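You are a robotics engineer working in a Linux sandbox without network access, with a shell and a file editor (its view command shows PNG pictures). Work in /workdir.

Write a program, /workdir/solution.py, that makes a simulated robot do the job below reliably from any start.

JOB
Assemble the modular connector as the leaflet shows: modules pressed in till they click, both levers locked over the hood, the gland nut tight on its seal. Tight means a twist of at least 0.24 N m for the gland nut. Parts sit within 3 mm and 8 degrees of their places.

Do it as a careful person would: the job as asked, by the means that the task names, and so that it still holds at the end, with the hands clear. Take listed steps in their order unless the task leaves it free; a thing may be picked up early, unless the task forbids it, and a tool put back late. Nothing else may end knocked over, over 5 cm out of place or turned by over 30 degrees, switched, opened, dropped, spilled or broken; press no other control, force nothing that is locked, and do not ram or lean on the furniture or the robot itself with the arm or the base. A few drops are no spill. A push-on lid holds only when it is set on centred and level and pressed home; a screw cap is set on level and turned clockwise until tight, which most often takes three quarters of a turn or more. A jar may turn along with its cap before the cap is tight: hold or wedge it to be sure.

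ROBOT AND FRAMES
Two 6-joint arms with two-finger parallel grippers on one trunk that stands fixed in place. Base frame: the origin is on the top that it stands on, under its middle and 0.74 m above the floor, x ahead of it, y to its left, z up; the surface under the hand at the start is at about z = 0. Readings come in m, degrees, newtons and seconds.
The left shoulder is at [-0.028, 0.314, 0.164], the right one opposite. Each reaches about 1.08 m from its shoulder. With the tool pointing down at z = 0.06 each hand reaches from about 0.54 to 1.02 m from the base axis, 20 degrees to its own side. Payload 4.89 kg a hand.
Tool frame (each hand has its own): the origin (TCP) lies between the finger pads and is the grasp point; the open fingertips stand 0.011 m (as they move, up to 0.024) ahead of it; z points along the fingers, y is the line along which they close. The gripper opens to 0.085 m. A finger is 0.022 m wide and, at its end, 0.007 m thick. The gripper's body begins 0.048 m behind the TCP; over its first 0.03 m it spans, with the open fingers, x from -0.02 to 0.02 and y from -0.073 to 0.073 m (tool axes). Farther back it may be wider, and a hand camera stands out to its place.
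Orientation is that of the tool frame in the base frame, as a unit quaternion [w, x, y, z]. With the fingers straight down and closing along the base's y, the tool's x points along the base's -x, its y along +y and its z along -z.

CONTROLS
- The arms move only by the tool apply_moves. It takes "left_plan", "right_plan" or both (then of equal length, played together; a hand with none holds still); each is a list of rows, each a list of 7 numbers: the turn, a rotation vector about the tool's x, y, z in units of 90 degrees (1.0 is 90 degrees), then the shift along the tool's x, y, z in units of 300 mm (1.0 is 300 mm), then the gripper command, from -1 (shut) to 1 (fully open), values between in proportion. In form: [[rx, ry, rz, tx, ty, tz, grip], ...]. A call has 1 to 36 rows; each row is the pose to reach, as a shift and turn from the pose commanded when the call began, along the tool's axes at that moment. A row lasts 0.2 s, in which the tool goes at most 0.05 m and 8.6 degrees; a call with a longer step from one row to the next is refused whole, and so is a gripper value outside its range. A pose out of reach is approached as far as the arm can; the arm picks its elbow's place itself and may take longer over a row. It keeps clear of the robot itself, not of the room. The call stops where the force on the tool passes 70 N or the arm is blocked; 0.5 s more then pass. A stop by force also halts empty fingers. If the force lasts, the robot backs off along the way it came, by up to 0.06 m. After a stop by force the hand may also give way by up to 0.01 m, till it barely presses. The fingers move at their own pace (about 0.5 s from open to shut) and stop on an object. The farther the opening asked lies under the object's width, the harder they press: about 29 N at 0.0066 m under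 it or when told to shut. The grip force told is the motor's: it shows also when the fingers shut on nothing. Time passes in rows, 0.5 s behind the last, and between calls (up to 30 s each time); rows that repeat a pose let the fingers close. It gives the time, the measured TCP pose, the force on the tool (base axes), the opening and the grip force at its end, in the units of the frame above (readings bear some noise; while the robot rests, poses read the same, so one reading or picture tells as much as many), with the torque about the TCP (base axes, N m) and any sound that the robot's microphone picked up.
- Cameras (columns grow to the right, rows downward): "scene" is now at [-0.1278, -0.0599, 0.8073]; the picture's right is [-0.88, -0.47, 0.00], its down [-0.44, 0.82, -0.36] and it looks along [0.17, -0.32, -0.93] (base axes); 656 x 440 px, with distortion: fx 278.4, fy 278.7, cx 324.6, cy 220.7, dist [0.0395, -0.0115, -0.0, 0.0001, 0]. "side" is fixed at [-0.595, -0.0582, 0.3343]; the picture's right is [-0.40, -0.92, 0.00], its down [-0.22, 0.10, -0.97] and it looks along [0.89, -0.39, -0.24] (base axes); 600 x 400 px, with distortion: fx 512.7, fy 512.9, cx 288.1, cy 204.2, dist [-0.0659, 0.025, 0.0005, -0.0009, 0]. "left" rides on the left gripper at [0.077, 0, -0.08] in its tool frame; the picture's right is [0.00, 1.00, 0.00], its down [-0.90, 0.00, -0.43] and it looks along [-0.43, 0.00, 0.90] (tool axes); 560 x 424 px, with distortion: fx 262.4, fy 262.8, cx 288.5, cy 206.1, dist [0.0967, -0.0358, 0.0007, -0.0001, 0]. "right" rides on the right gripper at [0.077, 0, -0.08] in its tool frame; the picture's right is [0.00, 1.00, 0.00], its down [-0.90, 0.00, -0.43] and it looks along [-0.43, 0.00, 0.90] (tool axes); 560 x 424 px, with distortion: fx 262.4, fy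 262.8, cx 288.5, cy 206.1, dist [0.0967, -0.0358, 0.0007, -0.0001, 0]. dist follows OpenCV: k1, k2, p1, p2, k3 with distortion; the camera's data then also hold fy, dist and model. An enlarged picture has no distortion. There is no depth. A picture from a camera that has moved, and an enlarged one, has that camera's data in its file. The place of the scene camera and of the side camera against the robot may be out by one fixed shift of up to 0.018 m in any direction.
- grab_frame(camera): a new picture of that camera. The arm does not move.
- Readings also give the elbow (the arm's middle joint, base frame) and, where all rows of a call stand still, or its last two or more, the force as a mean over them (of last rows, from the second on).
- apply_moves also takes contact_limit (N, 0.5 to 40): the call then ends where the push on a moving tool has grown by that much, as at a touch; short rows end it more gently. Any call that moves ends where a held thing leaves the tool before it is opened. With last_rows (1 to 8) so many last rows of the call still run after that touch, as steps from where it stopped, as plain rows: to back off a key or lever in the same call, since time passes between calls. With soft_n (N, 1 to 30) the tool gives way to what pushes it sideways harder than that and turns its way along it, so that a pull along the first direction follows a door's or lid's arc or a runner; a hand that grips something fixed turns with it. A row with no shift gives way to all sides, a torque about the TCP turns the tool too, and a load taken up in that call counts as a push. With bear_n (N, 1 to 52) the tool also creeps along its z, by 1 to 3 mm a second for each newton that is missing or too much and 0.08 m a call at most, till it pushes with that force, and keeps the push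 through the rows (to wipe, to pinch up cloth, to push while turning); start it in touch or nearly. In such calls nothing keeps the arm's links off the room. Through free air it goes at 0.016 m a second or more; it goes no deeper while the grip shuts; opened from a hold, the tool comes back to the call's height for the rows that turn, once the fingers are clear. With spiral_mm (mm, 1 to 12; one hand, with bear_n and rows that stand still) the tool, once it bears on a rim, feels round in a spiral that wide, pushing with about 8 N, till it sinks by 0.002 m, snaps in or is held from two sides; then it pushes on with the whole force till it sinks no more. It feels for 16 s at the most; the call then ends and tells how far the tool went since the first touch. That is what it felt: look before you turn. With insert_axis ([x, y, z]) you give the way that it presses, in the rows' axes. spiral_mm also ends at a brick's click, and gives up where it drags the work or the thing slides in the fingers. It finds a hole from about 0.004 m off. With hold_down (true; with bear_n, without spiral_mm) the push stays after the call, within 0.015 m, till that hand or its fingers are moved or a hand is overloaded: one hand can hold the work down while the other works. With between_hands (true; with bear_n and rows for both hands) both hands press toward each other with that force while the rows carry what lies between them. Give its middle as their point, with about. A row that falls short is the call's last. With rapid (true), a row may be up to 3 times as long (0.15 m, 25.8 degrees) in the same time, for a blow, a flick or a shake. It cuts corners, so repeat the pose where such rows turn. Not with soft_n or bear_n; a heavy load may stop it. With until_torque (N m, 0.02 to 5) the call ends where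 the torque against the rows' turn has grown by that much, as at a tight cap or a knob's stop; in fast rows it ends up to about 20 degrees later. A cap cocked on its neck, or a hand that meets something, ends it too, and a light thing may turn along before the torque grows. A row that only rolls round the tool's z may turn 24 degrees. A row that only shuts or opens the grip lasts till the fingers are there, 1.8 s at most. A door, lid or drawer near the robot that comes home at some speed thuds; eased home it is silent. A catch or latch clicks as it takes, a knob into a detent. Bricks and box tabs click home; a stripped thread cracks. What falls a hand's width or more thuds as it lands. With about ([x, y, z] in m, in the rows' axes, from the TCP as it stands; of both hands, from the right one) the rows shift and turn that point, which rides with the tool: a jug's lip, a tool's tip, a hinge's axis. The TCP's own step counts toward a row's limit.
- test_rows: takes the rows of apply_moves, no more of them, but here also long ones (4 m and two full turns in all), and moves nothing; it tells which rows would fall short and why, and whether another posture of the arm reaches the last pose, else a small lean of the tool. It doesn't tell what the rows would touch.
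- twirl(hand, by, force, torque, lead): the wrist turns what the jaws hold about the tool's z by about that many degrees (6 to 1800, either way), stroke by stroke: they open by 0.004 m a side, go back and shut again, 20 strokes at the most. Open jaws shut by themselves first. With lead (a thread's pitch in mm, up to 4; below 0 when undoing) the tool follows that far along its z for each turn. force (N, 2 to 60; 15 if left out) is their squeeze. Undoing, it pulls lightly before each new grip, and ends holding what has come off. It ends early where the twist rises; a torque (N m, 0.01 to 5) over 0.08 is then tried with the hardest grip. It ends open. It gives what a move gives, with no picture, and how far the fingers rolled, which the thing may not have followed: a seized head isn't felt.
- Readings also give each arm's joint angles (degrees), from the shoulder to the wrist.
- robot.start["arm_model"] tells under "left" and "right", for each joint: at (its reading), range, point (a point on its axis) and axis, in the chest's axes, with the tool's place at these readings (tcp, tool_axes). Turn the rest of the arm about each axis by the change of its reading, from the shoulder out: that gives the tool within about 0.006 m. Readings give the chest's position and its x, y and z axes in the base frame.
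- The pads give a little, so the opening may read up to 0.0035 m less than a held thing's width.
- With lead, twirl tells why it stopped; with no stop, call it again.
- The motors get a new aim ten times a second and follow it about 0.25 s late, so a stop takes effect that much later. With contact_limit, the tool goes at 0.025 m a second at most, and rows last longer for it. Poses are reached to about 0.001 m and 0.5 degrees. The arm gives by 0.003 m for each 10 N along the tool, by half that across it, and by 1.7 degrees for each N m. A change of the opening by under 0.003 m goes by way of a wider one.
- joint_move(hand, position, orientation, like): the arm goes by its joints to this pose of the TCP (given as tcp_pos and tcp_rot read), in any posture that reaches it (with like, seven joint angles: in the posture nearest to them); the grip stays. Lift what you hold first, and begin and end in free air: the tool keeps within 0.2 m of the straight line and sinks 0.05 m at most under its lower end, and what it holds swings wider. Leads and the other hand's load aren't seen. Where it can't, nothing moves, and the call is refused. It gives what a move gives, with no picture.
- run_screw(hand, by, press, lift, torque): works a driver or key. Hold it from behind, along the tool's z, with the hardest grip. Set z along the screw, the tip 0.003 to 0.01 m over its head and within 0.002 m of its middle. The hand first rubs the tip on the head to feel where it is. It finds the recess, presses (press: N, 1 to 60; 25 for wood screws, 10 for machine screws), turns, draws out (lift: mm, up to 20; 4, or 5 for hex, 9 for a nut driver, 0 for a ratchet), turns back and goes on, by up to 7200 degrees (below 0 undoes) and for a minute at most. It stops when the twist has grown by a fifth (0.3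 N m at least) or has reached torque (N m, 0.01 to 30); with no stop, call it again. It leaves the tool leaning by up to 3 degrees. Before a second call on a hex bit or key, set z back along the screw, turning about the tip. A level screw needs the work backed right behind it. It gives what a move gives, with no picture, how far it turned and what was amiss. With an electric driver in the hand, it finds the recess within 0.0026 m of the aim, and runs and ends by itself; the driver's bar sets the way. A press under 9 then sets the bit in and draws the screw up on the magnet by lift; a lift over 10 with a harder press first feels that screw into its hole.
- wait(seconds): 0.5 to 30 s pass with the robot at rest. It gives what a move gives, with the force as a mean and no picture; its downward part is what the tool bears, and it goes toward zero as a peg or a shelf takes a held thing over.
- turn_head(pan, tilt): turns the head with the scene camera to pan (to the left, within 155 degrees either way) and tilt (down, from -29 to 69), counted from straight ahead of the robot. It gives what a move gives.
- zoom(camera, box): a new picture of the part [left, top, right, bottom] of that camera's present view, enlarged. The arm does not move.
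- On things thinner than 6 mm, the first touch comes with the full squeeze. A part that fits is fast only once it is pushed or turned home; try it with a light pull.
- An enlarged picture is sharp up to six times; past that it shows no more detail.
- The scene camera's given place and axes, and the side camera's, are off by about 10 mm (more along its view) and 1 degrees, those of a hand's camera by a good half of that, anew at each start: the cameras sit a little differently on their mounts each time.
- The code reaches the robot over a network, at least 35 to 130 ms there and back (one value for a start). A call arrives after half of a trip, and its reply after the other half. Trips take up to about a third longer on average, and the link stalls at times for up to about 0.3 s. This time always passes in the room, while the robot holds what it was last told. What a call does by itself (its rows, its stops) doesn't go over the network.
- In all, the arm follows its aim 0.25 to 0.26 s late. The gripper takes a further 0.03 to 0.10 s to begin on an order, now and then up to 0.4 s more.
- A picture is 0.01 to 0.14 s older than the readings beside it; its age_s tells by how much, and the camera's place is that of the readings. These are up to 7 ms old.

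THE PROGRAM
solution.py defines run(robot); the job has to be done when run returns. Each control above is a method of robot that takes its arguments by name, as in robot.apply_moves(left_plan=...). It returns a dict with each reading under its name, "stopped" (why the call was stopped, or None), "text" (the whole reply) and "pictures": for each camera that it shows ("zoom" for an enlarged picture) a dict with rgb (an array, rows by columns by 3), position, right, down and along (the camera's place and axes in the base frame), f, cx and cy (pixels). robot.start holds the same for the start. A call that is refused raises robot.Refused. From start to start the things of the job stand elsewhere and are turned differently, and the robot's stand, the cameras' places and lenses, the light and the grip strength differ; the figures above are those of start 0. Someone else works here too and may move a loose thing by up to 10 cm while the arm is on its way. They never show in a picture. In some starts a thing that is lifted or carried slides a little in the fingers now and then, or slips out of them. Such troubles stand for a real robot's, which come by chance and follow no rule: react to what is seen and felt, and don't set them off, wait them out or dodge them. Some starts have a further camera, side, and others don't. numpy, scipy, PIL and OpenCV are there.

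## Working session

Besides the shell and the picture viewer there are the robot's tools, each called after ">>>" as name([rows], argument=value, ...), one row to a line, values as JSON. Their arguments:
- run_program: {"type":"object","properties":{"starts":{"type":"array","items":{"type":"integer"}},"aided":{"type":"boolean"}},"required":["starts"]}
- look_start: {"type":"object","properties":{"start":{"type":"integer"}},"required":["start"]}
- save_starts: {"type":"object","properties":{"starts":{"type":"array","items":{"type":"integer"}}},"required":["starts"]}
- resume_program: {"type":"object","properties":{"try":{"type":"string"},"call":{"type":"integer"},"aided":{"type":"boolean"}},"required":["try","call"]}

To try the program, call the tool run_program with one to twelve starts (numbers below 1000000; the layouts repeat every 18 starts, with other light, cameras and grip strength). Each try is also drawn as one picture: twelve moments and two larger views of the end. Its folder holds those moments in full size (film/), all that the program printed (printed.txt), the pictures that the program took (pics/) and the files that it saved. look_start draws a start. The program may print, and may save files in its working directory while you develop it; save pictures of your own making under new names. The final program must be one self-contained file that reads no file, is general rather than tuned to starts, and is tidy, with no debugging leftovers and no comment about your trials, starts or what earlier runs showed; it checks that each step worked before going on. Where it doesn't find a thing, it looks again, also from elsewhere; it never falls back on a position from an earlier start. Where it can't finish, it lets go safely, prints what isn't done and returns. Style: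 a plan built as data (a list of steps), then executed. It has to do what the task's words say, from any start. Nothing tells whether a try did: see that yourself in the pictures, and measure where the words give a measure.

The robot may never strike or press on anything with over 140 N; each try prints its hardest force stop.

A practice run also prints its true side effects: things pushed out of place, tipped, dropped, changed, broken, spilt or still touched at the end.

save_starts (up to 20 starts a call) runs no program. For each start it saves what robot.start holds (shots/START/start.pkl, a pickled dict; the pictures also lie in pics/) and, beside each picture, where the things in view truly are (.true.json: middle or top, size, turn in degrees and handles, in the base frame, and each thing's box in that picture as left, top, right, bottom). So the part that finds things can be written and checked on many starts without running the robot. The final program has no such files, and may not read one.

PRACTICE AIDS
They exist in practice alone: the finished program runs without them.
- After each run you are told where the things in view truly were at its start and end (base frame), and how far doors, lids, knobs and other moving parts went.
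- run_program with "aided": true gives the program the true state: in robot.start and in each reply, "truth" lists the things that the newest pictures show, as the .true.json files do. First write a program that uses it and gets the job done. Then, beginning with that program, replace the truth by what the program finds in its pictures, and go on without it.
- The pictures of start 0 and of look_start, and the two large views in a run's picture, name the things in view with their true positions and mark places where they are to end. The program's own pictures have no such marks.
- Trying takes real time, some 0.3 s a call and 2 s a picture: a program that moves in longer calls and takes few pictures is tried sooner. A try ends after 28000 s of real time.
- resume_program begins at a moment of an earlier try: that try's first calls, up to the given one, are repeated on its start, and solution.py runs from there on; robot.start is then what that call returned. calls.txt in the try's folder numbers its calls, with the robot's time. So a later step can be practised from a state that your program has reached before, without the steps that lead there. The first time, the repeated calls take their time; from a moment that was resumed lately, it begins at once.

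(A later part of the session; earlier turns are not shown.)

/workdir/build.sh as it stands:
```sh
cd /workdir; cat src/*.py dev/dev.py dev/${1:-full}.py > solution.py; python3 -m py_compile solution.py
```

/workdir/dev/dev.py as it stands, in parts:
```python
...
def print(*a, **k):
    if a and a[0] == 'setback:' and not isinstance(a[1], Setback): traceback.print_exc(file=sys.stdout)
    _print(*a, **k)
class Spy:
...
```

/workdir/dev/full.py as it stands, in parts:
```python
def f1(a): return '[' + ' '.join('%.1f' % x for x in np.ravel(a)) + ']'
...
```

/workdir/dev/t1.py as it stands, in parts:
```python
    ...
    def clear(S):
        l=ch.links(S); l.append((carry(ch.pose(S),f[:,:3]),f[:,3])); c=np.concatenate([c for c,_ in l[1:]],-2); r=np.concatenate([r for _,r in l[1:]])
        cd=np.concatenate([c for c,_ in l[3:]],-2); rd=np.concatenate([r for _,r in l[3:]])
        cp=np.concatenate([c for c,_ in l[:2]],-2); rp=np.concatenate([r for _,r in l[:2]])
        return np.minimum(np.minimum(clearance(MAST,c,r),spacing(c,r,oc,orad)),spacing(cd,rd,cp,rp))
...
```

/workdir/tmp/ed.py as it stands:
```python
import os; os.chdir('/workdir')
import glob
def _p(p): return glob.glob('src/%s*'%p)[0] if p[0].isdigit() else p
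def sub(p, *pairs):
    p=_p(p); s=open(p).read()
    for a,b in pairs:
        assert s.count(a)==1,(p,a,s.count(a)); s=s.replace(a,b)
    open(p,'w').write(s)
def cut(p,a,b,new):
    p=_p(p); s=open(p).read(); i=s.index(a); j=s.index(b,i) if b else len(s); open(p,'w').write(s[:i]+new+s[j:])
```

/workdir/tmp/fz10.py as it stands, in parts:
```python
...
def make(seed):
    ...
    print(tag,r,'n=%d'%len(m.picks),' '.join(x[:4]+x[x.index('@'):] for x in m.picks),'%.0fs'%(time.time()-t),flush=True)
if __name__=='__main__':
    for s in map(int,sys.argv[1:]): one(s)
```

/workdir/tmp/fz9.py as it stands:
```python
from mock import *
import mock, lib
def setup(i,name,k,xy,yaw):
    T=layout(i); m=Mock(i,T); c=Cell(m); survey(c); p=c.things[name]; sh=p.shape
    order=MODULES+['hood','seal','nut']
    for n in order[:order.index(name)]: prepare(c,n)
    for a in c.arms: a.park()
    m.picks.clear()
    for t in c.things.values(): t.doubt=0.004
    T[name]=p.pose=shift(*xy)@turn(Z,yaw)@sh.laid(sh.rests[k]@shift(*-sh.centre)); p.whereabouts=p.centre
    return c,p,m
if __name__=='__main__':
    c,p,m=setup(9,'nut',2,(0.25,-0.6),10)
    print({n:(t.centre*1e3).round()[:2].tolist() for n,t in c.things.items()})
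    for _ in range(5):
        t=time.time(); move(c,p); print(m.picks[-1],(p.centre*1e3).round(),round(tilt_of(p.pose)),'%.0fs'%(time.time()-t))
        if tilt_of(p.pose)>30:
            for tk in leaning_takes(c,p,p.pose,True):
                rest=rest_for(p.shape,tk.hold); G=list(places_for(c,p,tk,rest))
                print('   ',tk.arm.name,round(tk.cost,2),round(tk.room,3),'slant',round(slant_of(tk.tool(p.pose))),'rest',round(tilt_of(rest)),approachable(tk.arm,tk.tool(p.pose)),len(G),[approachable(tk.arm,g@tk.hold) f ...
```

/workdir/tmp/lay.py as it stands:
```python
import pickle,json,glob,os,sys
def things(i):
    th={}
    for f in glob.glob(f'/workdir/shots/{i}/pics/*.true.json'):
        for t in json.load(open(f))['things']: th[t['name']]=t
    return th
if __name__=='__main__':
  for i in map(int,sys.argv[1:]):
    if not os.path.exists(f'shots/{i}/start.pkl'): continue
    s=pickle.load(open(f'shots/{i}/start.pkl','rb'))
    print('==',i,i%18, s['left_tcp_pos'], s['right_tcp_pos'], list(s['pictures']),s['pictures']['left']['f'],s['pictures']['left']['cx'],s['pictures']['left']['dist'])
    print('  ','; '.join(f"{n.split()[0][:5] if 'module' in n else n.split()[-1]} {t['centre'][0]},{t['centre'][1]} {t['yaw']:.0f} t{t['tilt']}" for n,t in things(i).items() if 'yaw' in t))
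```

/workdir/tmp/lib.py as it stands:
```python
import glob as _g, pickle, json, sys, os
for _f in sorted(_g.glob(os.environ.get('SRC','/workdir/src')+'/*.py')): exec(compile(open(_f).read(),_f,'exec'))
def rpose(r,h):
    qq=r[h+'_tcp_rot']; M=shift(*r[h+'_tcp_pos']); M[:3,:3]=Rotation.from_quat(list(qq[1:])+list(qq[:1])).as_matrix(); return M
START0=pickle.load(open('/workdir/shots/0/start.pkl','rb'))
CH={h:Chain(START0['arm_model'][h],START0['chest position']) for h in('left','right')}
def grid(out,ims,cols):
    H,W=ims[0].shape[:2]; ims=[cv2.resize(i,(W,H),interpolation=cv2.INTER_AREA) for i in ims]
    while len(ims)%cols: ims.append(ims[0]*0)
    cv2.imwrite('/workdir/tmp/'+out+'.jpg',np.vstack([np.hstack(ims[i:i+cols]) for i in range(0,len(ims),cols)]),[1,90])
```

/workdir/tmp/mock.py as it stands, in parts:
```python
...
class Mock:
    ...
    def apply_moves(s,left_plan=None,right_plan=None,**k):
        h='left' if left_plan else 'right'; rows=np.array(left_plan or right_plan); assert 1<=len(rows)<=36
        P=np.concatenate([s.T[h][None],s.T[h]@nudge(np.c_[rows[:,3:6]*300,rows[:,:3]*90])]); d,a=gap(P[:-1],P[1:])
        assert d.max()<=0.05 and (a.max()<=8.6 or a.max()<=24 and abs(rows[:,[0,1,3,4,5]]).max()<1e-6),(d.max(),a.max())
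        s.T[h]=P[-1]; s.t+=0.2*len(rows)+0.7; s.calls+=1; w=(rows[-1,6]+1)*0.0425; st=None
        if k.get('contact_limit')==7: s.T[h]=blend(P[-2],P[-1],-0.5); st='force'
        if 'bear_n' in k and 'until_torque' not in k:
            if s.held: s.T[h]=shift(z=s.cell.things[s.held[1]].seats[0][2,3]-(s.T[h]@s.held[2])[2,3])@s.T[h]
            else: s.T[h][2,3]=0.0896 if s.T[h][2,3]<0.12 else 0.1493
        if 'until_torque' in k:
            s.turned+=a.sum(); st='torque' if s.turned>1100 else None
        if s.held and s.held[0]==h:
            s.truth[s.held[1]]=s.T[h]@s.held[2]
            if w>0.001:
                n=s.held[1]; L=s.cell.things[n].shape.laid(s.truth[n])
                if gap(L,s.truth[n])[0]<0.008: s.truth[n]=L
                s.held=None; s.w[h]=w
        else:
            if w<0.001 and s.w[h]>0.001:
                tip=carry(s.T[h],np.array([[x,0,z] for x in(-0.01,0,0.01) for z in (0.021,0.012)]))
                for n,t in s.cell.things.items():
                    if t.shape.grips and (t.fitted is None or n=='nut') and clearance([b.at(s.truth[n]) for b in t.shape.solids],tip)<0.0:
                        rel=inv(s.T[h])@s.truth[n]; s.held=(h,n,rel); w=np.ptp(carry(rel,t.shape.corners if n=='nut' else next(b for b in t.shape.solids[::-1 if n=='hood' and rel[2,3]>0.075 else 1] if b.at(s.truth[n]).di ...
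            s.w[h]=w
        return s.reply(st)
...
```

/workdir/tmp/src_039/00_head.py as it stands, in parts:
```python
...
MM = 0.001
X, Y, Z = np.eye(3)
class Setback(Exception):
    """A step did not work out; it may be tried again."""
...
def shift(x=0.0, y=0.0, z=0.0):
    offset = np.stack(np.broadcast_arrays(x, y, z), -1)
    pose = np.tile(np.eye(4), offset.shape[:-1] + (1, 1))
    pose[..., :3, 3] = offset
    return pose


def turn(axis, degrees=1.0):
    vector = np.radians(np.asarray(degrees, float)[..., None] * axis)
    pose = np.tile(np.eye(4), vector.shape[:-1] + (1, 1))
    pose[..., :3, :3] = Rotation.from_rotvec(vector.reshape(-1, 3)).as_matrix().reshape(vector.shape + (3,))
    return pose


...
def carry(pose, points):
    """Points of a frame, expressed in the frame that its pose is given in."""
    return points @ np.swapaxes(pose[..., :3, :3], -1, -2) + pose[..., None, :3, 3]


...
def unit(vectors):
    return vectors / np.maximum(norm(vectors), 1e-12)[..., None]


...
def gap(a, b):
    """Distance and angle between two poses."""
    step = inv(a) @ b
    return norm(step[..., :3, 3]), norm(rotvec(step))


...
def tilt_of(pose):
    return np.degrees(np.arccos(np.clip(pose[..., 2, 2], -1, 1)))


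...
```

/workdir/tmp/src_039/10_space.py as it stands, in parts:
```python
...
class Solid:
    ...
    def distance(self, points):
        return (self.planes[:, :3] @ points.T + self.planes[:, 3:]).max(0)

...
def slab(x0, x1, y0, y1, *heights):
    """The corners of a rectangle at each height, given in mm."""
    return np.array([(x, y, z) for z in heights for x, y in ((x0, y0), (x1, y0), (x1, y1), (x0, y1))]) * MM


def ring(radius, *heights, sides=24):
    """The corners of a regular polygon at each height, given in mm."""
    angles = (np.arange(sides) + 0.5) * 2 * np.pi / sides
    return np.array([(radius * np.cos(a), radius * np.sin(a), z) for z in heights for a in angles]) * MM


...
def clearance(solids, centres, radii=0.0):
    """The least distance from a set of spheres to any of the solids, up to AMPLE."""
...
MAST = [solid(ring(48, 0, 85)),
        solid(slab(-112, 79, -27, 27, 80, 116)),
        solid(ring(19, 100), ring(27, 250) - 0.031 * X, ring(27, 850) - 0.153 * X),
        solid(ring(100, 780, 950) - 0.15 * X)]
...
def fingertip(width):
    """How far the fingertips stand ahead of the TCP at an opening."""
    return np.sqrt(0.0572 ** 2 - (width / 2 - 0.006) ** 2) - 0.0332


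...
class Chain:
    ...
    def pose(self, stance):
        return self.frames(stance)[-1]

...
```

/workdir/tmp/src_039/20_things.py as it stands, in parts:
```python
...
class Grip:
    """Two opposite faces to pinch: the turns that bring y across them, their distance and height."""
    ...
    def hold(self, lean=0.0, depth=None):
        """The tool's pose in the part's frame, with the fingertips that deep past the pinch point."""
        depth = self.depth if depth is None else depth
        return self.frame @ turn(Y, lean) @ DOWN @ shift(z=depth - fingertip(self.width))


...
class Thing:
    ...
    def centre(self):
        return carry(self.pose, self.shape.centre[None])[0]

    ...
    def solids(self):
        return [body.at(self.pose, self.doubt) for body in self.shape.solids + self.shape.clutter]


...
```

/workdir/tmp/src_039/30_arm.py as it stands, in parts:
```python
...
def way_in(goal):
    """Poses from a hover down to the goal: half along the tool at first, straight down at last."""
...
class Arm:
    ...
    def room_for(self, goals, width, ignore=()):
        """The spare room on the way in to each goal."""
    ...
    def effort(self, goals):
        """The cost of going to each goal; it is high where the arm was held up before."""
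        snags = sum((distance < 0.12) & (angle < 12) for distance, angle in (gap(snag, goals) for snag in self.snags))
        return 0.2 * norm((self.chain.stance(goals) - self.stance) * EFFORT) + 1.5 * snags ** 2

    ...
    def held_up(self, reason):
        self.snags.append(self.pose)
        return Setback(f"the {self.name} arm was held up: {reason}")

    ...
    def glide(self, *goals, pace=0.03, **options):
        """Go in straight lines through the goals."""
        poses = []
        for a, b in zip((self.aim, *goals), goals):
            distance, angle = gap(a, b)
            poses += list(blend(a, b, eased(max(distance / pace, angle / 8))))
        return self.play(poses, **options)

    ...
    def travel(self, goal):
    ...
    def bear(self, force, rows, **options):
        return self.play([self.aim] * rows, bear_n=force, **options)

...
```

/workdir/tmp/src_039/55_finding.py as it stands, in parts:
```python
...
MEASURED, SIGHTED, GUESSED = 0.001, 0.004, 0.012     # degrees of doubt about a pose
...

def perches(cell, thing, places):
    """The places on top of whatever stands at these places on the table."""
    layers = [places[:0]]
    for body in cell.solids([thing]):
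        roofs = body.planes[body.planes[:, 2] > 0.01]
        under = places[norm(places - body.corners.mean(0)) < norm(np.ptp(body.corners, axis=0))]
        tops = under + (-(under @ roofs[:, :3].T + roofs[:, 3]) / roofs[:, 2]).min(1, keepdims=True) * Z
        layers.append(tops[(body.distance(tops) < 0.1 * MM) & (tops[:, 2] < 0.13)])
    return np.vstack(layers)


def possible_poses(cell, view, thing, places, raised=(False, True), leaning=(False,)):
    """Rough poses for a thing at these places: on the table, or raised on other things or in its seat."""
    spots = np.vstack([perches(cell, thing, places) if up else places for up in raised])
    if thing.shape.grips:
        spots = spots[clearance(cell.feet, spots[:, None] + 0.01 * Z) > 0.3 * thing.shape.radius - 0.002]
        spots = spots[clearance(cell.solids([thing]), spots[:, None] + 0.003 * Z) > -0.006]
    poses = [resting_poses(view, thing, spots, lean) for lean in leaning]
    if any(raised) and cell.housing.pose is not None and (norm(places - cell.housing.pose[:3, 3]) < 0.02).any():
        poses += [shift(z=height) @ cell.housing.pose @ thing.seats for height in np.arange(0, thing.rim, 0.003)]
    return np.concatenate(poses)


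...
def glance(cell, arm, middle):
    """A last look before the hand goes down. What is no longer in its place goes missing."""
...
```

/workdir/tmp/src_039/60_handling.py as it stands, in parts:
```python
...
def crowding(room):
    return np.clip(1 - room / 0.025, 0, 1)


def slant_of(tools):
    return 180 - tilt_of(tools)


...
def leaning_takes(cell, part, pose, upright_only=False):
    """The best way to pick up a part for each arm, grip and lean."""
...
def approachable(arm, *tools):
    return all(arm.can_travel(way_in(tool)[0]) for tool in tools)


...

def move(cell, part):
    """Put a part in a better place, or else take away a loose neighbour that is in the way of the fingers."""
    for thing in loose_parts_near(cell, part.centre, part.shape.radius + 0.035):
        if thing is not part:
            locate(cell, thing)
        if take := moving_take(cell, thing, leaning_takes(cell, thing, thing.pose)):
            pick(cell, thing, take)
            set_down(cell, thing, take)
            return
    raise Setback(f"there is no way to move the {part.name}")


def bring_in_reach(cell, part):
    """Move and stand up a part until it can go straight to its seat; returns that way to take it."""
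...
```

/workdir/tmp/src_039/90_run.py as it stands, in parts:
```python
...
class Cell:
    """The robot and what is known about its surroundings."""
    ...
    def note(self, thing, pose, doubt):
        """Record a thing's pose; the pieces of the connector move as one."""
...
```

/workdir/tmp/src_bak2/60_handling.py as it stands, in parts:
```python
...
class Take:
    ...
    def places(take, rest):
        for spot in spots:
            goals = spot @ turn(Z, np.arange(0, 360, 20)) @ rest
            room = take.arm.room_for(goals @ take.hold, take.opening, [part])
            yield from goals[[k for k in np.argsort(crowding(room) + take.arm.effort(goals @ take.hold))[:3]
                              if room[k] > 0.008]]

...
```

```bash
cd /workdir/tmp; cat > e_shove.py <<'E'
from ed import *
sub('60',('''def move(cell, part):
    """Put a part in a better place, or else take away a loose neighbour that is in the way of the fingers."""
''','''def slides_for(cell, part):
    """Free slides along the table that leave a part where the fingers can get round it, the roomiest first."""
    slides = np.vstack([ring(50, 0), ring(90, 0)])
    swept = carry(part.pose, part.shape.edges.points) + np.multiply.outer(np.linspace(0, 1, 10), slides)[:, :, None]
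    room = clearance(cell.solids([part]) + cell.feet, swept)
    free = (room.min(0) > room[0].clip(None, 0.004) - 0.002) & (cell.table.distance(part.centre + slides) < -0.07)
    for slide in slides[free][np.argsort(-room[-1, free], kind="stable")]:
        if any(take.room > 0.008 for take in leaning_takes(cell, part, shift(*slide) @ part.pose)):
            yield slide


def pushes_for(cell, part):
    """The ways to push a part into the open: an arm, the pose of its shut fingers behind the part, and the slide."""
    yaws, leans = (grid.ravel() for grid in np.meshgrid(np.arange(0, 360, 15), np.arange(-60, 61, 15)))
    tips = shift(z=0.003 + 0.011 * abs(np.sin(np.radians(leans)))) @ turn(Z, yaws) @ Grip(0, 0, 0).hold(leans)
    for slide in slides_for(cell, part):
        behind = part.centre * (X + Y) - np.outer(np.arange(0, 0.1, 0.002), unit(slide))
        tools = shift(*behind[np.argmax(clearance(part.solids(), behind[:, None] + 0.008 * Z) > 0.014)]) @ tips
        options = []
        for arm in cell.arms:
            onward = [arm.room_for(shift(*share * slide) @ tools, 0, [part]) for share in (0.3, 0.7, 1)]
            room = np.min([arm.room_for(tools, 0), *onward], 0)
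            costs = crowding(room) + (leans / 60) ** 2 + arm.effort(tools)
            options += [(cost, arm, tool) for cost, tool in zip(costs[room > 0], tools[room > 0])]
        for _, arm, tool in sorted(options, key=lambda option: option[0])[:4]:
            if approachable(arm, tool):
                yield arm, tool, slide


def shove(cell, part, arm, tool, slide):
    """Push a part along the table with the tips of shut fingers."""
    way = way_in(tool)
    arm.opening = 0
    arm.travel(way[0])
    glance(cell, arm, part.centre)
    if arm.glide(way[3], way[4], contact_limit=6):
        raise arm.held_up(f"the fingers met something beside the {part.name}")
    arm.glide(shift(*slide) @ tool, contact_limit=10)
    gone = shift(*(arm.pose - tool)[:3, 3] * (X + Y) - 0.006 * unit(slide))
    arm.glide(*gone @ way[[4, 3, 0]])
    cell.note(part, gone @ part.pose, SIGHTED)


def move(cell, part):
    """Put a part in a better place; or else take away a loose neighbour that is in the way, or push the part clear."""
'''),('''            return
    raise Setback(f"there is no way to move the {part.name}")
''','''            return
    if not (push := next(pushes_for(cell, part), None)):
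        raise Setback(f"there is no way to move the {part.name}")
    shove(cell, part, *push)
'''))
E
python3 e_shove.py
python3 - <<'E'
s=open('mock.py').read()
if 'PUSH' not in s:
    s=s.replace("        if k.get('contact_limit')==7:","        if k.get('contact_limit')==10: # PUSH\n            d=(P[-1]-P[0])[:3,3]*[1,1,0]; n=min((n for n,t in s.cell.things.items() if t.shape.grips and t.pose is not None),key=lambda n:clearance(s.cell.things[n].solids(),carry(P[0],0.024*Z[None])+0.015*unit(d)+0.004*Z)); s.truth[n]=shift(*(d-0.006*unit(d)))@s.truth[n]; s.picks.append(f'{h[0]}:PU@{180-tilt_of(P[0]):.0f}')\n        if k.get('contact_limit')==7:")
    open('mock.py','w').write(s)
E
timeout 500 python3 fz10.py 24 32 33 46 115 & 
timeout 500 python3 - <<'E'
from fz9 import *
c,p,m=setup(9,'hood',1,(0.069,0.071),-85)
print(carry(p.pose,np.array([[0,0,0.074]])))
t=time.time()
try: bring_in_reach(c,p)
except Setback as e: print(e)
print(m.picks,time.time()-t)
E
wait
```

```text
24 L0 green k2 feet 6 FAIL there is no way to move the green module n=0  12s
[[0.0328669  0.06783876 0.01570717]]
there is no way to move the hood
['l:blue@0'] 12.660253286361694
32 L16 green k1 feet 9 FAIL there is no way to move the green module n=1 r:nu@10 12s
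33 L17 hood k1 feet 36 ok n=3 l:PU@45 r:ho@1 r:ho@41 8s
46 L6 seal k1 housi 14 FAIL there is no way to move the seal n=0  16s
115 L16 nut k1 feet 0 FAIL there is no way to move the nut n=0  7s
```

```bash
cd /workdir/tmp; cat > dbgp.py <<'E'
from fz10 import *
import fz9
def top(c,p,tag):
    im=np.full((500,500,3),255,np.uint8); S=1100
    def px(P): return np.c_[250-(P[:,1]-p.centre[1])*S,250-(P[:,0]-p.centre[0])*S].astype(np.int32)
    cv2.polylines(im,[cv2.convexHull(px(c.table.corners))],True,(255,0,0))
    for b in c.solids([p])+c.feet+MAST[:3]: cv2.polylines(im,[cv2.convexHull(px(b.corners))],True,(0,0,0))
    for b in p.solids(): cv2.fillPoly(im,[cv2.convexHull(px(b.corners))],(0,0,255))
    L=list(slides_for(c,p))
    for s in L: cv2.line(im,(250,250),tuple(px((p.centre+s)[None])[0].tolist()),(0,160,0))
    cv2.putText(im,tag+' takes %d'%len(list(leaning_takes(c,p,p.pose))),(2,14),0,.5,(0,0,0)); return im
if __name__=='__main__':
    ims=[]
    for s in map(int,sys.argv[1:]):
        if s<0: c,p,m=fz9.setup(9,'hood',1,(0.069,0.071),-85); tag='513'
        else: c,p,m,tag=make(s)
        p.doubt=0.001; ims.append(top(c,p,tag))
    grid('a',ims,3)
E
python3 dbgp.py -1 24 32 46 115
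```

```text
(no output)
```

View /workdir/tmp/a.jpg

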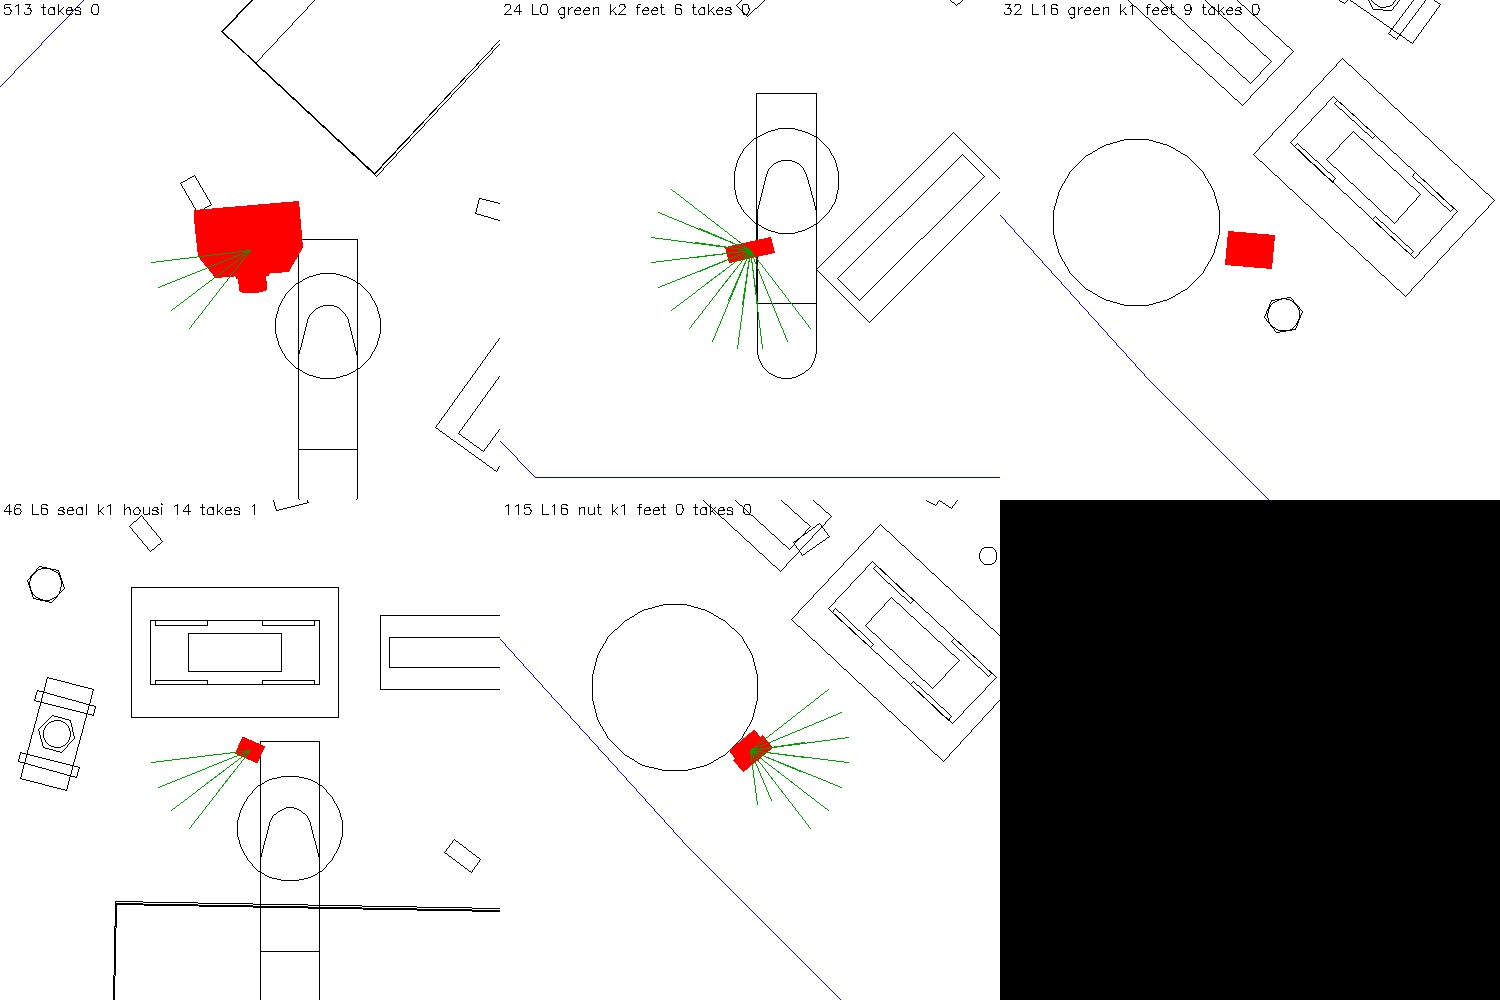

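```bash
cd /workdir/tmp; cp ../src/60_handling.py 60_push.py; cat > e_drag.py <<'E'
from ed import *
import re
p='/workdir/src/60_handling.py'; s=open(p).read()
a=s.index('def pushes_for'); b=s.index('def move(cell')
s=s[:a]+'''def drags_for(cell, part):
    """The ways to drag a part into the open: an arm, the pose of its shut fingers on the part's top, and the slide."""
    yaws, leans, spins = (grid.ravel() for grid in np.meshgrid(np.arange(0, 360, 20), [0, 25, 45, 60], [0, 90, 180, 270]))
    tips = turn(Z, yaws) @ turn(Y, leans) @ Grip(spins, 0, 0).hold()
    corners = carry(tips, slab(-11, 11, -7.5, 7.5, fingertip(0) / MM))
    lowest = corners[..., 2:] < corners[..., 2:].min(1, keepdims=True) + 0.1 * MM
    top = max(perches(part.solids(), part.centre[None]), key=lambda place: place[2])
    tools = shift(*(top - corners.mean(1, where=lowest)).T) @ tips
    for slide in slides_for(cell, part):
        options = []
        for arm in cell.arms:
            room = np.min([arm.room_for(shift(*share * slide) @ tools, 0, [part]) for share in (0, 0.5, 1)], 0)
            costs = crowding(room) + (leans / 60) ** 2 + arm.effort(tools)
            options += [(cost, arm, tool) for cost, tool in zip(costs[room > 0], tools[room > 0])]
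        for _, arm, tool in sorted(options, key=lambda option: option[0])[:4]:
            if approachable(arm, tool):
                yield arm, tool, slide


def drag(cell, part, arm, tool, slide):
    """Press lightly on a part with shut fingers and draw it along the table."""
    way = way_in(tool)
    arm.opening = 0
    arm.travel(way[0])
    arm.glide(way[1])
    if not arm.glide(way[3], shift(z=-0.004) @ tool, contact_limit=5) or gap(arm.pose, tool)[0] > 0.01:
        raise arm.held_up(f"the fingers did not come down on the {part.name}")
    arm.glide(shift(*slide) @ arm.aim, contact_limit=20)
    gone = shift(*(arm.pose - tool)[:2, 3])
    arm.glide(*gone @ way[[3, 0]])
    cell.note(part, gone @ part.pose, SIGHTED)


'''+s[b:]
s=s.replace('''    if not (push := next(pushes_for(cell, part), None)):''','''    if not (way := next(drags_for(cell, part), None)):''').replace('shove(cell, part, *push)','drag(cell, part, *way)').replace('or push the part clear','or drag the part clear')
open(p,'w').write(s)
sub('55',('''def perches(cell, thing, places):
    """The places on top of whatever stands at these places on the table."""
    layers = [places[:0]]
    for body in cell.solids([thing]):''','''def perches(solids, places):
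    """The places on top of whichever of the solids stands at these places on the table."""
    layers = [places[:0]]
    for body in solids:'''),('perches(cell, thing, places) if up','perches(cell.solids([thing]), places) if up'))
E
python3 e_drag.py
python3 - <<'E'
import re
s=open('mock.py').read()
a=s.index("        if k.get('contact_limit')==10: # PUSH"); b=s.index("        if k.get('contact_limit')==7:")
s=s[:a]+'''        if sys._getframe(4).f_code.co_name=='drag' and k: # PUSH
            n=sys._getframe(4).f_locals['part'].name
            if k['contact_limit']<20: st='force'
            else: s.truth[n]=shift(*(P[-1]-P[0])[:2,3])@s.truth[n]; s.picks.append(f'{h[0]}:DR@{180-tilt_of(P[0]):.0f}')
'''+s[b:]
open('mock.py','w').write(s)
E
cat > t513.py <<'E'
from fz9 import *
c,p,m=setup(9,'hood',1,(0.069,0.071),-85)
t=time.time()
try: bring_in_reach(c,p)
except Setback as e: print(e)
print(m.picks,time.time()-t)
E
timeout 500 python3 fz10.py 24 32 33 46 115 & 
timeout 500 python3 t513.py
wait
```

```text
24 L0 green k2 feet 6 ok n=3 r:DR@60 l:gr@30 l:gr@50 13s
['l:blue@0', 'l:DR@25', 'l:hood@11', 'l:hood@41'] 8.054425954818726
32 L16 green k1 feet 9 FAIL there is no way to move the green module n=1 r:nu@10 10s
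33 L17 hood k1 feet 36 ok n=3 l:DR@25 r:ho@1 r:ho@41 8s
46 L6 seal k1 housi 14 ok n=3 r:DR@45 r:se@20 r:se@50 14s
115 L16 nut k1 feet 0 FAIL there is no way to move the nut n=0  8s
```

```bash
cd /workdir; (cat dev/full.py; cat <<'E'
_dr = drag
def drag(cell, part, arm, tool, slide):
    print('  DRAG', cell.robot.n, part.name, arm.name, 'slant', round(slant_of(tool)), 'askew %.2f' % tool[2, 1], 'slide', f1(slide * 1e3), 'from', f1(part.centre * 1e3)); _dr(cell, part, arm, tool, slide); print('   after', f1(part.centre * 1e3))
E
) > dev/full2.py; (cat dev/full2.py; echo 'PLAN = [PLAN[0], ("hood", prepare, "hood")]') > dev/t2.py; bash build.sh t2
```

```text
(no output)
```

>>> resume_program(try="040_start513", call=316, aided=true)

```text
start 513: the program ran to its end; ended at 982 s after 0 calls; force stops 0; side effects: none; picture: runs/043_start513/film.png
truly, at the start (base frame, m): connector housing middle [0.231, -0.313, 0.024], turned -36.0 degrees; connector hood middle [0.389, -0.468, 0.037], turned 25.0 degrees; gland seal middle [0.301, -0.428, 0.011], turned -150.0 degrees; grey power module middle [-0.045, -0.281, 0.021], turned 36.0 degrees; orange signal module middle [0.114, -0.111, 0.021], turned 1.0 degrees; green data module middle [-0.053, -0.355, 0.007], turned -51.0 degrees; blue air module middle [0.116, 0.007, 0.021], turned -31.0 degrees; gland nut middle [0.157, -0.523, 0.011], turned -15.0 degrees; leaflet middle [0.355, -0.117, 0.133], turned -43.0 degrees; right locking lever middle [0.279, -0.348, 0.026], turned to 50.0 degrees (shut 0.0, open 50.0); left locking lever middle [0.183, -0.278, 0.026], turned to 50.0 degrees (shut 0.0, open 50.0)
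truly, at the end (base frame, m): connector housing middle [0.231, -0.313, 0.024], turned -36.0 degrees; connector hood middle [0.069, 0.071, 0.023], turned -85.0 degrees; gland seal middle [0.301, -0.428, 0.011], turned -150.0 degrees; grey power module middle [0.209, -0.297, 0.045], turned -36.0 degrees; orange signal module middle [0.223, -0.308, 0.045], turned -36.0 degrees; green data module middle [0.238, -0.319, 0.045], turned -36.0 degrees; blue air module middle [0.253, -0.329, 0.045], turned 144.0 degrees; gland nut middle [0.181, 0.119, 0.011], turned 135.0 degrees
truly, parts that move: right locking lever turns from 0 (shut) to 50 (open) degrees: 50 at the start, 50 to 50 on the way, 50 at the end; left locking lever turns from 0 (shut) to 50 (open) degrees: 50 at the start, 50 to 50 on the way, 50 at the end
real 0 cpu 1 MB 83
Traceback (most recent call last):; real 0 cpu 1 MB 83;
```

```bash
cd /workdir; cp tmp/clean_039.py solution.py; cut -c1-220 runs/043_start513/log.txt | tail -50
```

```text
Traceback (most recent call last):
  File "solution.py", line 2154, in run
    try: _run(spy)
         ~~~~^^^^^
  File "solution.py", line 2062, in run
    cell = Cell(robot)
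  File "solution.py", line 1987, in __init__
    self.arms = [Arm(self, "left"), Arm(self, "right")]
                 ~~~^^^^^^^^^^^^^^
  File "solution.py", line 481, in __init__
    self.camera = Camera(name, cell.readings["pictures"][name])
                               ~~~~~~~~~~~~~~~~~~~~~~~~~^^^^^^
KeyError: 'left'
real 0 cpu 1 MB 83
```

```bash
cd /workdir; cat > dev/shim.py <<'E'
_run3 = run
def run(robot):
    pics = robot.start.setdefault('pictures', {})
    for c in ('left', 'right', 'scene'):
        if c not in pics: pics[c] = robot.grab_frame(camera=c)['pictures'][c]
    _run3(robot)
E
(cat dev/full2.py dev/shim.py; echo 'PLAN = [PLAN[0], ("hood", prepare, "hood")]; ATTEMPTS = 3') > dev/t2.py; bash build.sh t2
```

```text
(no output)
```

>>> resume_program(try="040_start513", call=316, aided=true)

```text
start 513: the program ran to its end; ended at 2724 s after 366 calls; force stops 0; side effects: none; picture: runs/044_start513/film.png
truly, at the start (base frame, m): connector housing middle [0.231, -0.313, 0.024], turned -36.0 degrees; connector hood middle [0.389, -0.468, 0.037], turned 25.0 degrees; gland seal middle [0.301, -0.428, 0.011], turned -150.0 degrees; grey power module middle [-0.045, -0.281, 0.021], turned 36.0 degrees; orange signal module middle [0.114, -0.111, 0.021], turned 1.0 degrees; green data module middle [-0.053, -0.355, 0.007], turned -51.0 degrees; blue air module middle [0.116, 0.007, 0.021], turned -31.0 degrees; gland nut middle [0.157, -0.523, 0.011], turned -15.0 degrees; leaflet middle [0.355, -0.117, 0.133], turned -43.0 degrees; right locking lever middle [0.279, -0.348, 0.026], turned to 50.0 degrees (shut 0.0, open 50.0); left locking lever middle [0.183, -0.278, 0.026], turned to 50.0 degrees (shut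 0.0, open 50.0)
truly, at the end (base frame, m): connector housing middle [0.231, -0.313, 0.024], turned -36.0 degrees; connector hood middle [0.069, 0.071, 0.023], turned -85.0 degrees; gland seal middle [0.301, -0.428, 0.011], turned -150.0 degrees; grey power module middle [0.209, -0.297, 0.045], turned -36.0 degrees; orange signal module middle [0.223, -0.308, 0.045], turned -36.0 degrees; green data module middle [0.238, -0.319, 0.045], turned -36.0 degrees; blue air module middle [0.253, -0.329, 0.045], turned 144.0 degrees; gland nut middle [0.181, 0.119, 0.011], turned 135.0 degrees
truly, parts that move: right locking lever turns from 0 (shut) to 50 (open) degrees: 50 at the start, 50 to 50 on the way, 50 at the end; left locking lever turns from 0 (shut) to 50 (open) degrees: 50 at the start, 50 to 50 on the way, 50 at the end
real 1262 cpu 472 MB 285
right camera's views of the housing do not agree; setback: not found: grey; setback: not found: grey; real 1262 cpu 472 MB 285;
```

```bash
cd /workdir; cp tmp/clean_039.py solution.py; cut -c1-220 runs/044_start513/log.txt | tail -50
```

```text
setback: the right camera's views of the housing do not agree
  inspect 62 blue module [0.58, 0.6, 0.56, 0.55] err [1.1 3.8 17.0] z 62 tilt 90.0/0 yaw -37.7/144
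  inspect 70 green module [0.74, 0.66, 0.56, 0.6] err [-1.2 3.0 14.9] z 60 tilt 88.0/0 yaw -36.3/-36
  inspect 78 orange module [0.65, 0.64, 0.67, 0.59] err [-0.9 5.1 17.0] z 62 tilt 90.0/0 yaw -37.1/-36
  inspect 88 grey module [0.5, 0.47, 0.36, 0.4] NONE true ([0.209, -0.297, 0.045], 0)
  inspect 126 grey module [0.52, 0.43, 0.4, 0.41] NONE true ([0.209, -0.297, 0.045], 0)
  inspect 176 grey module [0.5, 0.46, 0.47, 0.41] NONE true ([0.209, -0.297, 0.045], 0)
setback: not found: grey module
  LOST grey module in housing frame [-27.2 0.2 45.0] tilt 0
  inspect 221 blue module [0.74, 0.62, 0.63, 0.62] err [4.1 -0.5 9.3] z 54 tilt 90.0/0 yaw 54.9/144
  inspect 232 green module [0.69, 0.71, 0.71, 0.61] err [-1.0 0.7 6.0] z 51 tilt 180.0/0 yaw 143.4/-36
  inspect 240 orange module [0.69, 0.61, 0.67, 0.67] err [0.6 0.3 11.6] z 57 tilt 100.9/0 yaw -33.6/-36
  inspect 249 grey module [0.5, 0.47, 0.44, 0.33] NONE true ([0.209, -0.297, 0.045], 0)
  inspect 291 grey module [0.42, 0.45, 0.45, 0.42] NONE true ([0.209, -0.297, 0.045], 0)
setback: not found: grey module
NOT DONE: all things found
NOT DONE: hood
real 1262 cpu 472 MB 285
```

```bash
cd /workdir; cat > dev/fitted.py <<'E'
_tj = things_of_the_job
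def things_of_the_job():
    T = _tj()
    for n in FITTED: T[n].fitted = T[n].seats[0]; T[n].doubt = MEASURED
    return T
E
(cat dev/full2.py dev/shim.py dev/fitted.py; echo 'FITTED = MODULES[:3]; PLAN = [PLAN[0], ("hood", prepare, "hood")]; ATTEMPTS = 2') > dev/t2.py; bash build.sh t2
```

```text
(no output)
```

>>> resume_program(try="040_start513", call=316, aided=true)

```text
start 513: the program ran to its end; ended at 1484 s after 143 calls; force stops 0; side effects: none; picture: runs/045_start513/film.png
truly, at the start (base frame, m): connector housing middle [0.231, -0.313, 0.024], turned -36.0 degrees; connector hood middle [0.389, -0.468, 0.037], turned 25.0 degrees; gland seal middle [0.301, -0.428, 0.011], turned -150.0 degrees; grey power module middle [-0.045, -0.281, 0.021], turned 36.0 degrees; orange signal module middle [0.114, -0.111, 0.021], turned 1.0 degrees; green data module middle [-0.053, -0.355, 0.007], turned -51.0 degrees; blue air module middle [0.116, 0.007, 0.021], turned -31.0 degrees; gland nut middle [0.157, -0.523, 0.011], turned -15.0 degrees; leaflet middle [0.355, -0.117, 0.133], turned -43.0 degrees; right locking lever middle [0.279, -0.348, 0.026], turned to 50.0 degrees (shut 0.0, open 50.0); left locking lever middle [0.183, -0.278, 0.026], turned to 50.0 degrees (shut 0.0, open 50.0)
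truly, at the end (base frame, m): connector housing middle [0.231, -0.313, 0.024], turned -36.0 degrees; connector hood middle [0.069, 0.071, 0.023], turned -85.0 degrees; gland seal middle [0.301, -0.428, 0.011], turned -150.0 degrees; grey power module middle [0.209, -0.297, 0.045], turned -36.0 degrees; orange signal module middle [0.223, -0.308, 0.045], turned -36.0 degrees; green data module middle [0.238, -0.319, 0.045], turned -36.0 degrees; blue air module middle [0.253, -0.329, 0.045], turned 144.0 degrees; gland nut middle [0.181, 0.119, 0.011], turned 135.0 degrees
truly, parts that move: right locking lever turns from 0 (shut) to 50 (open) degrees: 50 at the start, 50 to 50 on the way, 50 at the end; left locking lever turns from 0 (shut) to 50 (open) degrees: 50 at the start, 50 to 50 on the way, 50 at the end
done: all things found
hood is not where it was; hood could not be brought within reach; real 389 cpu 111 MB 308;
```

```bash
cd /workdir; cp tmp/clean_039.py solution.py; cut -c1-220 runs/045_start513/log.txt | tail -50
```

```text
  inspect 36 blue module [0.76, 0.74] err [-0.7 -0.3 0.0] z 45 tilt 0.0/0 yaw -35.6/144
done: all things found
  inspect 43 hood [0.86, 0.91] err [0.0 -0.6 -0.2] z 23 tilt 101.0/101 yaw -85.4/-85
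  DRAG 43 hood left slant 0 askew 0.00 slide [-11.7 89.2 0.0] from [69.0 70.4 22.8]
   # 47 l {'contact_limit': 5} [0.0693, 0.0699, 0.0693] F [0.2, -0.3, 2.2] M [-0.01, 0.0, 0.01] w 0.0 33.1 stopped in row 8 (left hand): the force on th 
   # 48 l {'contact_limit': 20} [0.0573, 0.1595, 0.0696] F [0.0, 0.0, 0.0] M [0.01, -0.01, 0.0] w 0.0 32.9  
   after [57.3 159.5 22.8]
  inspect 51 hood [0.0] NONE true ([0.069, 0.071, 0.023], 101)
setback: the hood is not where it was
  LOST hood in housing frame [-356.5 215.8 23.0] tilt 101
  inspect 66 hood [0.84, 0.88] err [-0.1 0.1 -0.2] z 23 tilt 101.0/101 yaw -85.7/-86
  DRAG 66 hood right slant 25 askew 0.42 slide [-11.7 89.2 0.0] from [68.9 71.1 22.8]
   # 69 r {'contact_limit': 5} [0.0672, 0.0739, 0.0695] F [-0.9, 0.7, 2.1] M [0.0, 0.01, 0.01] w 0.0 32.2 stopped in row 9 (right hand): the force on t 
   # 70 r {'contact_limit': 20} [0.058, 0.1628, 0.0674] F [0.0, -0.4, -0.1] M [0.0, 0.01, 0.04] w 0.0 32.1  
   after [58.6 159.6 22.8]
  inspect 79 hood [0.48, 0.47, 0.88] err [0.1 0.2 -0.2] z 23 tilt 101.0/101 yaw -85.6/-86
  DRAG 79 hood right slant 25 askew 0.42 slide [-11.7 89.2 0.0] from [69.1 71.2 22.8]
   # 82 r {'contact_limit': 5} [0.0692, 0.0734, 0.0702] F [0.6, 0.5, 1.7] M [-0.04, -0.02, 0.01] w 0.0001 33.3 stopped in row 8 (right hand): the force on t 
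   # 83 r {'contact_limit': 20} [0.0577, 0.1632, 0.0698] F [-0.7, -0.3, -0.5] M [0.01, 0.01, 0.0] w 0.0001 33.5  
   after [58.3 160.0 22.8]
  inspect 92 hood [0.5, 0.52, 0.8] err [0.1 -0.1 -0.2] z 23 tilt 101.0/101 yaw -85.5/-86
  DRAG 92 hood right slant 25 askew -0.42 slide [-11.7 89.2 0.0] from [69.1 70.9 22.8]
   # 95 r {'contact_limit': 5} [0.07, 0.0737, 0.0697] F [0.0, 0.3, 1.3] M [-0.02, -0.01, -0.04] w 0.0001 32.9 stopped in row 9 (right hand): the force on t 
   # 96 r {'contact_limit': 20} [0.0569, 0.1623, 0.0706] F [-1.5, -0.1, 0.6] M [0.03, 0.0, -0.03] w 0.0001 33.0  
   after [56.3 159.1 22.8]
  inspect 105 hood [0.49, 0.45, 0.87] err [0.1 0.1 -0.2] z 23 tilt 101.0/101 yaw -85.4/-86
  DRAG 105 hood right slant 25 askew -0.42 slide [-11.7 89.2 0.0] from [69.1 71.1 22.8]
   # 108 r {'contact_limit': 5} [0.0697, 0.0748, 0.0695] F [0.1, -0.3, 2.5] M [-0.04, -0.01, -0.04] w 0.0 32.9 stopped in row 8 (right hand): the force on t 
   # 109 r {'contact_limit': 20} [0.0578, 0.1636, 0.0688] F [0.3, -0.2, -0.6] M [0.02, -0.02, -0.01] w 0.0 32.4  
   after [57.2 160.4 22.8]
  inspect 118 hood [0.53, 0.49, 0.84] err [0.1 0.3 -0.2] z 23 tilt 101.0/101 yaw -85.5/-86
  DRAG 118 hood right slant 25 askew -0.42 slide [-11.7 89.2 0.0] from [69.1 71.3 22.8]
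   # 121 r {'contact_limit': 5} [0.07, 0.0756, 0.0694] F [-1.4, -1.0, 2.2] M [-0.05, -0.02, -0.03] w 0.0003 33.1 stopped in row 9 (right hand): the force on t 
   # 122 r {'contact_limit': 20} [0.0585, 0.1653, 0.0684] F [0.0, 0.0, 0.2] M [-0.01, 0.0, -0.03] w 0.0003 32.6  
   after [57.9 162.1 22.8]
  inspect 131 hood [0.56, 0.46, 0.84] err [-0.1 0.2 -0.2] z 23 tilt 101.0/101 yaw -85.6/-86
  DRAG 131 hood right slant 25 askew -0.42 slide [-11.7 89.2 0.0] from [68.9 71.2 22.8]
   # 134 r {'contact_limit': 5} [0.0689, 0.0746, 0.0696] F [-0.6, 0.2, -0.4] M [0.02, 0.0, -0.03] w 0.0 32.5 stopped in row 8 (right hand): the force on t 
   # 135 r {'contact_limit': 20} [0.0577, 0.1628, 0.0701] F [0.6, 0.7, 0.6] M [-0.02, 0.03, -0.01] w 0.0 32.8  
   after [57.1 159.6 22.8]
setback: the hood could not be brought within reach
NOT DONE: hood
real 389 cpu 111 MB 308
```

```bash
cd /workdir; head -3 runs/045_start513/calls.txt; sed -n '362,372p' runs/045_start513/calls.txt; sed -n '46,54p' runs/045_start513/calls.txt; (cat dev/shim.py >/dev/null; cat <<'E'
def _go(robot):
    c = Cell(robot); a = c.arms[0]; a.opening = 0
    def hood():
        t = [t for t in robot.grab_frame(camera='left')['truth'] if 'hood' in t['name']]
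        return t and (t[0]['centre'], t[0]['yaw'], t[0]['tilt'])
    print(a.pose[:3, 3], hood())
    for f, opt in ((4, {}), (10, dict(insert_axis=[0, 0.0, 1])), (20, {})):
        try:
            a.bear(f, 5, **opt); print(hood())
            a.glide(shift(y=0.015) @ a.aim, pace=0.003, bear_n=f, **opt); print(hood()); print(c.readings['text'][:300])
        except Exception as e: print(e)
_run = _go
E
cat dev/shim.py) > dev/t3.py; bash build.sh t3
```

```text
1 1.6 s apply_moves
2 3.2 s apply_moves
3 8.8 s apply_moves
362 1103.5 s zoom
363 1119.5 s apply_moves
364 1122.7 s apply_moves
365 1124.1 s apply_moves
366 1127.3 s apply_moves
367 1131.8 s apply_moves
368 1134.2 s apply_moves
369 1138.1 s apply_moves
370 1138.2 s zoom
371 1140.5 s apply_moves
372 1148.3 s apply_moves
46 156.4 s zoom
47 163.9 s apply_moves
48 164.0 s zoom
49 169.7 s apply_moves
50 169.8 s zoom
51 171.4 s apply_moves
52 175.0 s apply_moves
53 176.8 s apply_moves
54 179.9 s apply_moves
```

>>> resume_program(try="045_start513", call=366, aided=true)

```text
start 513: the program ran to its end; ended at 12749 s after 1818 calls; force stops 0; side effects: none; picture: runs/046_start513/film.png
truly, at the start (base frame, m): connector housing middle [0.231, -0.313, 0.024], turned -36.0 degrees; connector hood middle [0.389, -0.468, 0.037], turned 25.0 degrees; gland seal middle [0.301, -0.428, 0.011], turned -150.0 degrees; grey power module middle [-0.045, -0.281, 0.021], turned 36.0 degrees; orange signal module middle [0.114, -0.111, 0.021], turned 1.0 degrees; green data module middle [-0.053, -0.355, 0.007], turned -51.0 degrees; blue air module middle [0.116, 0.007, 0.021], turned -31.0 degrees; gland nut middle [0.157, -0.523, 0.011], turned -15.0 degrees; leaflet middle [0.355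, -0.117, 0.133], turned -43.0 degrees; right locking lever middle [0.279, -0.348, 0.026], turned to 50.0 degrees (shut 0.0, open 50.0); left locking lever middle [0.183, -0.278, 0.026], turned to 50.0 degrees (shut 0.0, open 50.0)
truly, at the end (base frame, m): connector housing middle [0.231, -0.313, 0.024], turned -36.0 degrees; connector hood middle [0.069, 0.071, 0.023], turned -85.0 degrees; gland seal middle [0.301, -0.428, 0.011], turned -150.0 degrees; grey power module middle [0.209, -0.297, 0.045], turned -36.0 degrees; orange signal module middle [0.223, -0.308, 0.045], turned -36.0 degrees; green data module middle [0.238, -0.319, 0.045], turned -36.0 degrees; blue air module middle [0.253, -0.329, 0.045], turned 144.0 degrees; gland nut middle [0.181, 0.119, 0.011], turned 135.0 degrees
truly, parts that move: right locking lever turns from 0 (shut) to 50 (open) degrees: 50 at the start, 50 to 50 on the way, 50 at the end; left locking lever turns from 0 (shut) to 50 (open) degrees: 50 at the start, 50 to 50 on the way, 50 at the end
```

```bash
cd /workdir; cp tmp/clean_039.py solution.py; cut -c1-320 runs/046_start513/log.txt | tail -50
```

```text
setback: the right camera's views of the housing do not agree
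setback: not found: grey module
setback: not found: grey module
setback: not found: grey module
setback: not found: grey module
setback: not found: grey module
setback: not found: grey module
setback: not found: grey module
setback: not found: grey module
setback: not found: grey module
setback: not found: grey module
setback: not found: grey module
setback: not found: grey module
setback: not found: grey module
NOT DONE: all things found
NOT DONE: room to work on the housing
NOT DONE: grey module upright and within reach
NOT DONE: orange module upright and within reach
NOT DONE: green module upright and within reach
NOT DONE: blue module upright and within reach
NOT DONE: hood upright and within reach
NOT DONE: seal upright and within reach
NOT DONE: nut upright and within reach
NOT DONE: grey module clicked into its slot
NOT DONE: orange module clicked into its slot
NOT DONE: green module clicked into its slot
NOT DONE: blue module clicked into its slot
NOT DONE: hood on the housing
NOT DONE: first lever locked
NOT DONE: second lever locked
NOT DONE: seal in the gland
NOT DONE: gland nut tight
NOT DONE: hands clear
```

```bash
cd /workdir; cat > dev/t3.py <<'E'
def run(robot):
    pics = robot.start.setdefault('pictures', {})
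    for c in ('left', 'right', 'scene'):
        if c not in pics: pics[c] = robot.grab_frame(camera=c)['pictures'][c]
    robot = Spy(robot)
    c = Cell(robot); a = c.arms[0]; a.opening = 0
    def hood():
        t = [t for t in robot.grab_frame(camera='left')['truth'] if 'hood' in t['name']]
        return t and (t[0]['centre'], t[0]['yaw'], t[0]['tilt'])
    print(a.pose[:3, 3], hood())
    for f, opt in ((4, {}), (10, dict(insert_axis=[0, 0.0, 1])), (20, {})):
        try:
            a.bear(f, 5, **opt); print(hood())
            a.glide(shift(y=0.012) @ a.aim, pace=0.003, bear_n=f, **opt); print(hood()); print(c.readings['text'][:300])
        except Exception as e: print(e)
E
bash build.sh t3; grep -n "^def run" solution.py; tail -3 solution.py
```

```text
2061:def run(robot):
2107:def run(robot):
            a.bear(f, 5, **opt); print(hood())
            a.glide(shift(y=0.012) @ a.aim, pace=0.003, bear_n=f, **opt); print(hood()); print(c.readings['text'][:300])
        except Exception as e: print(e)
```

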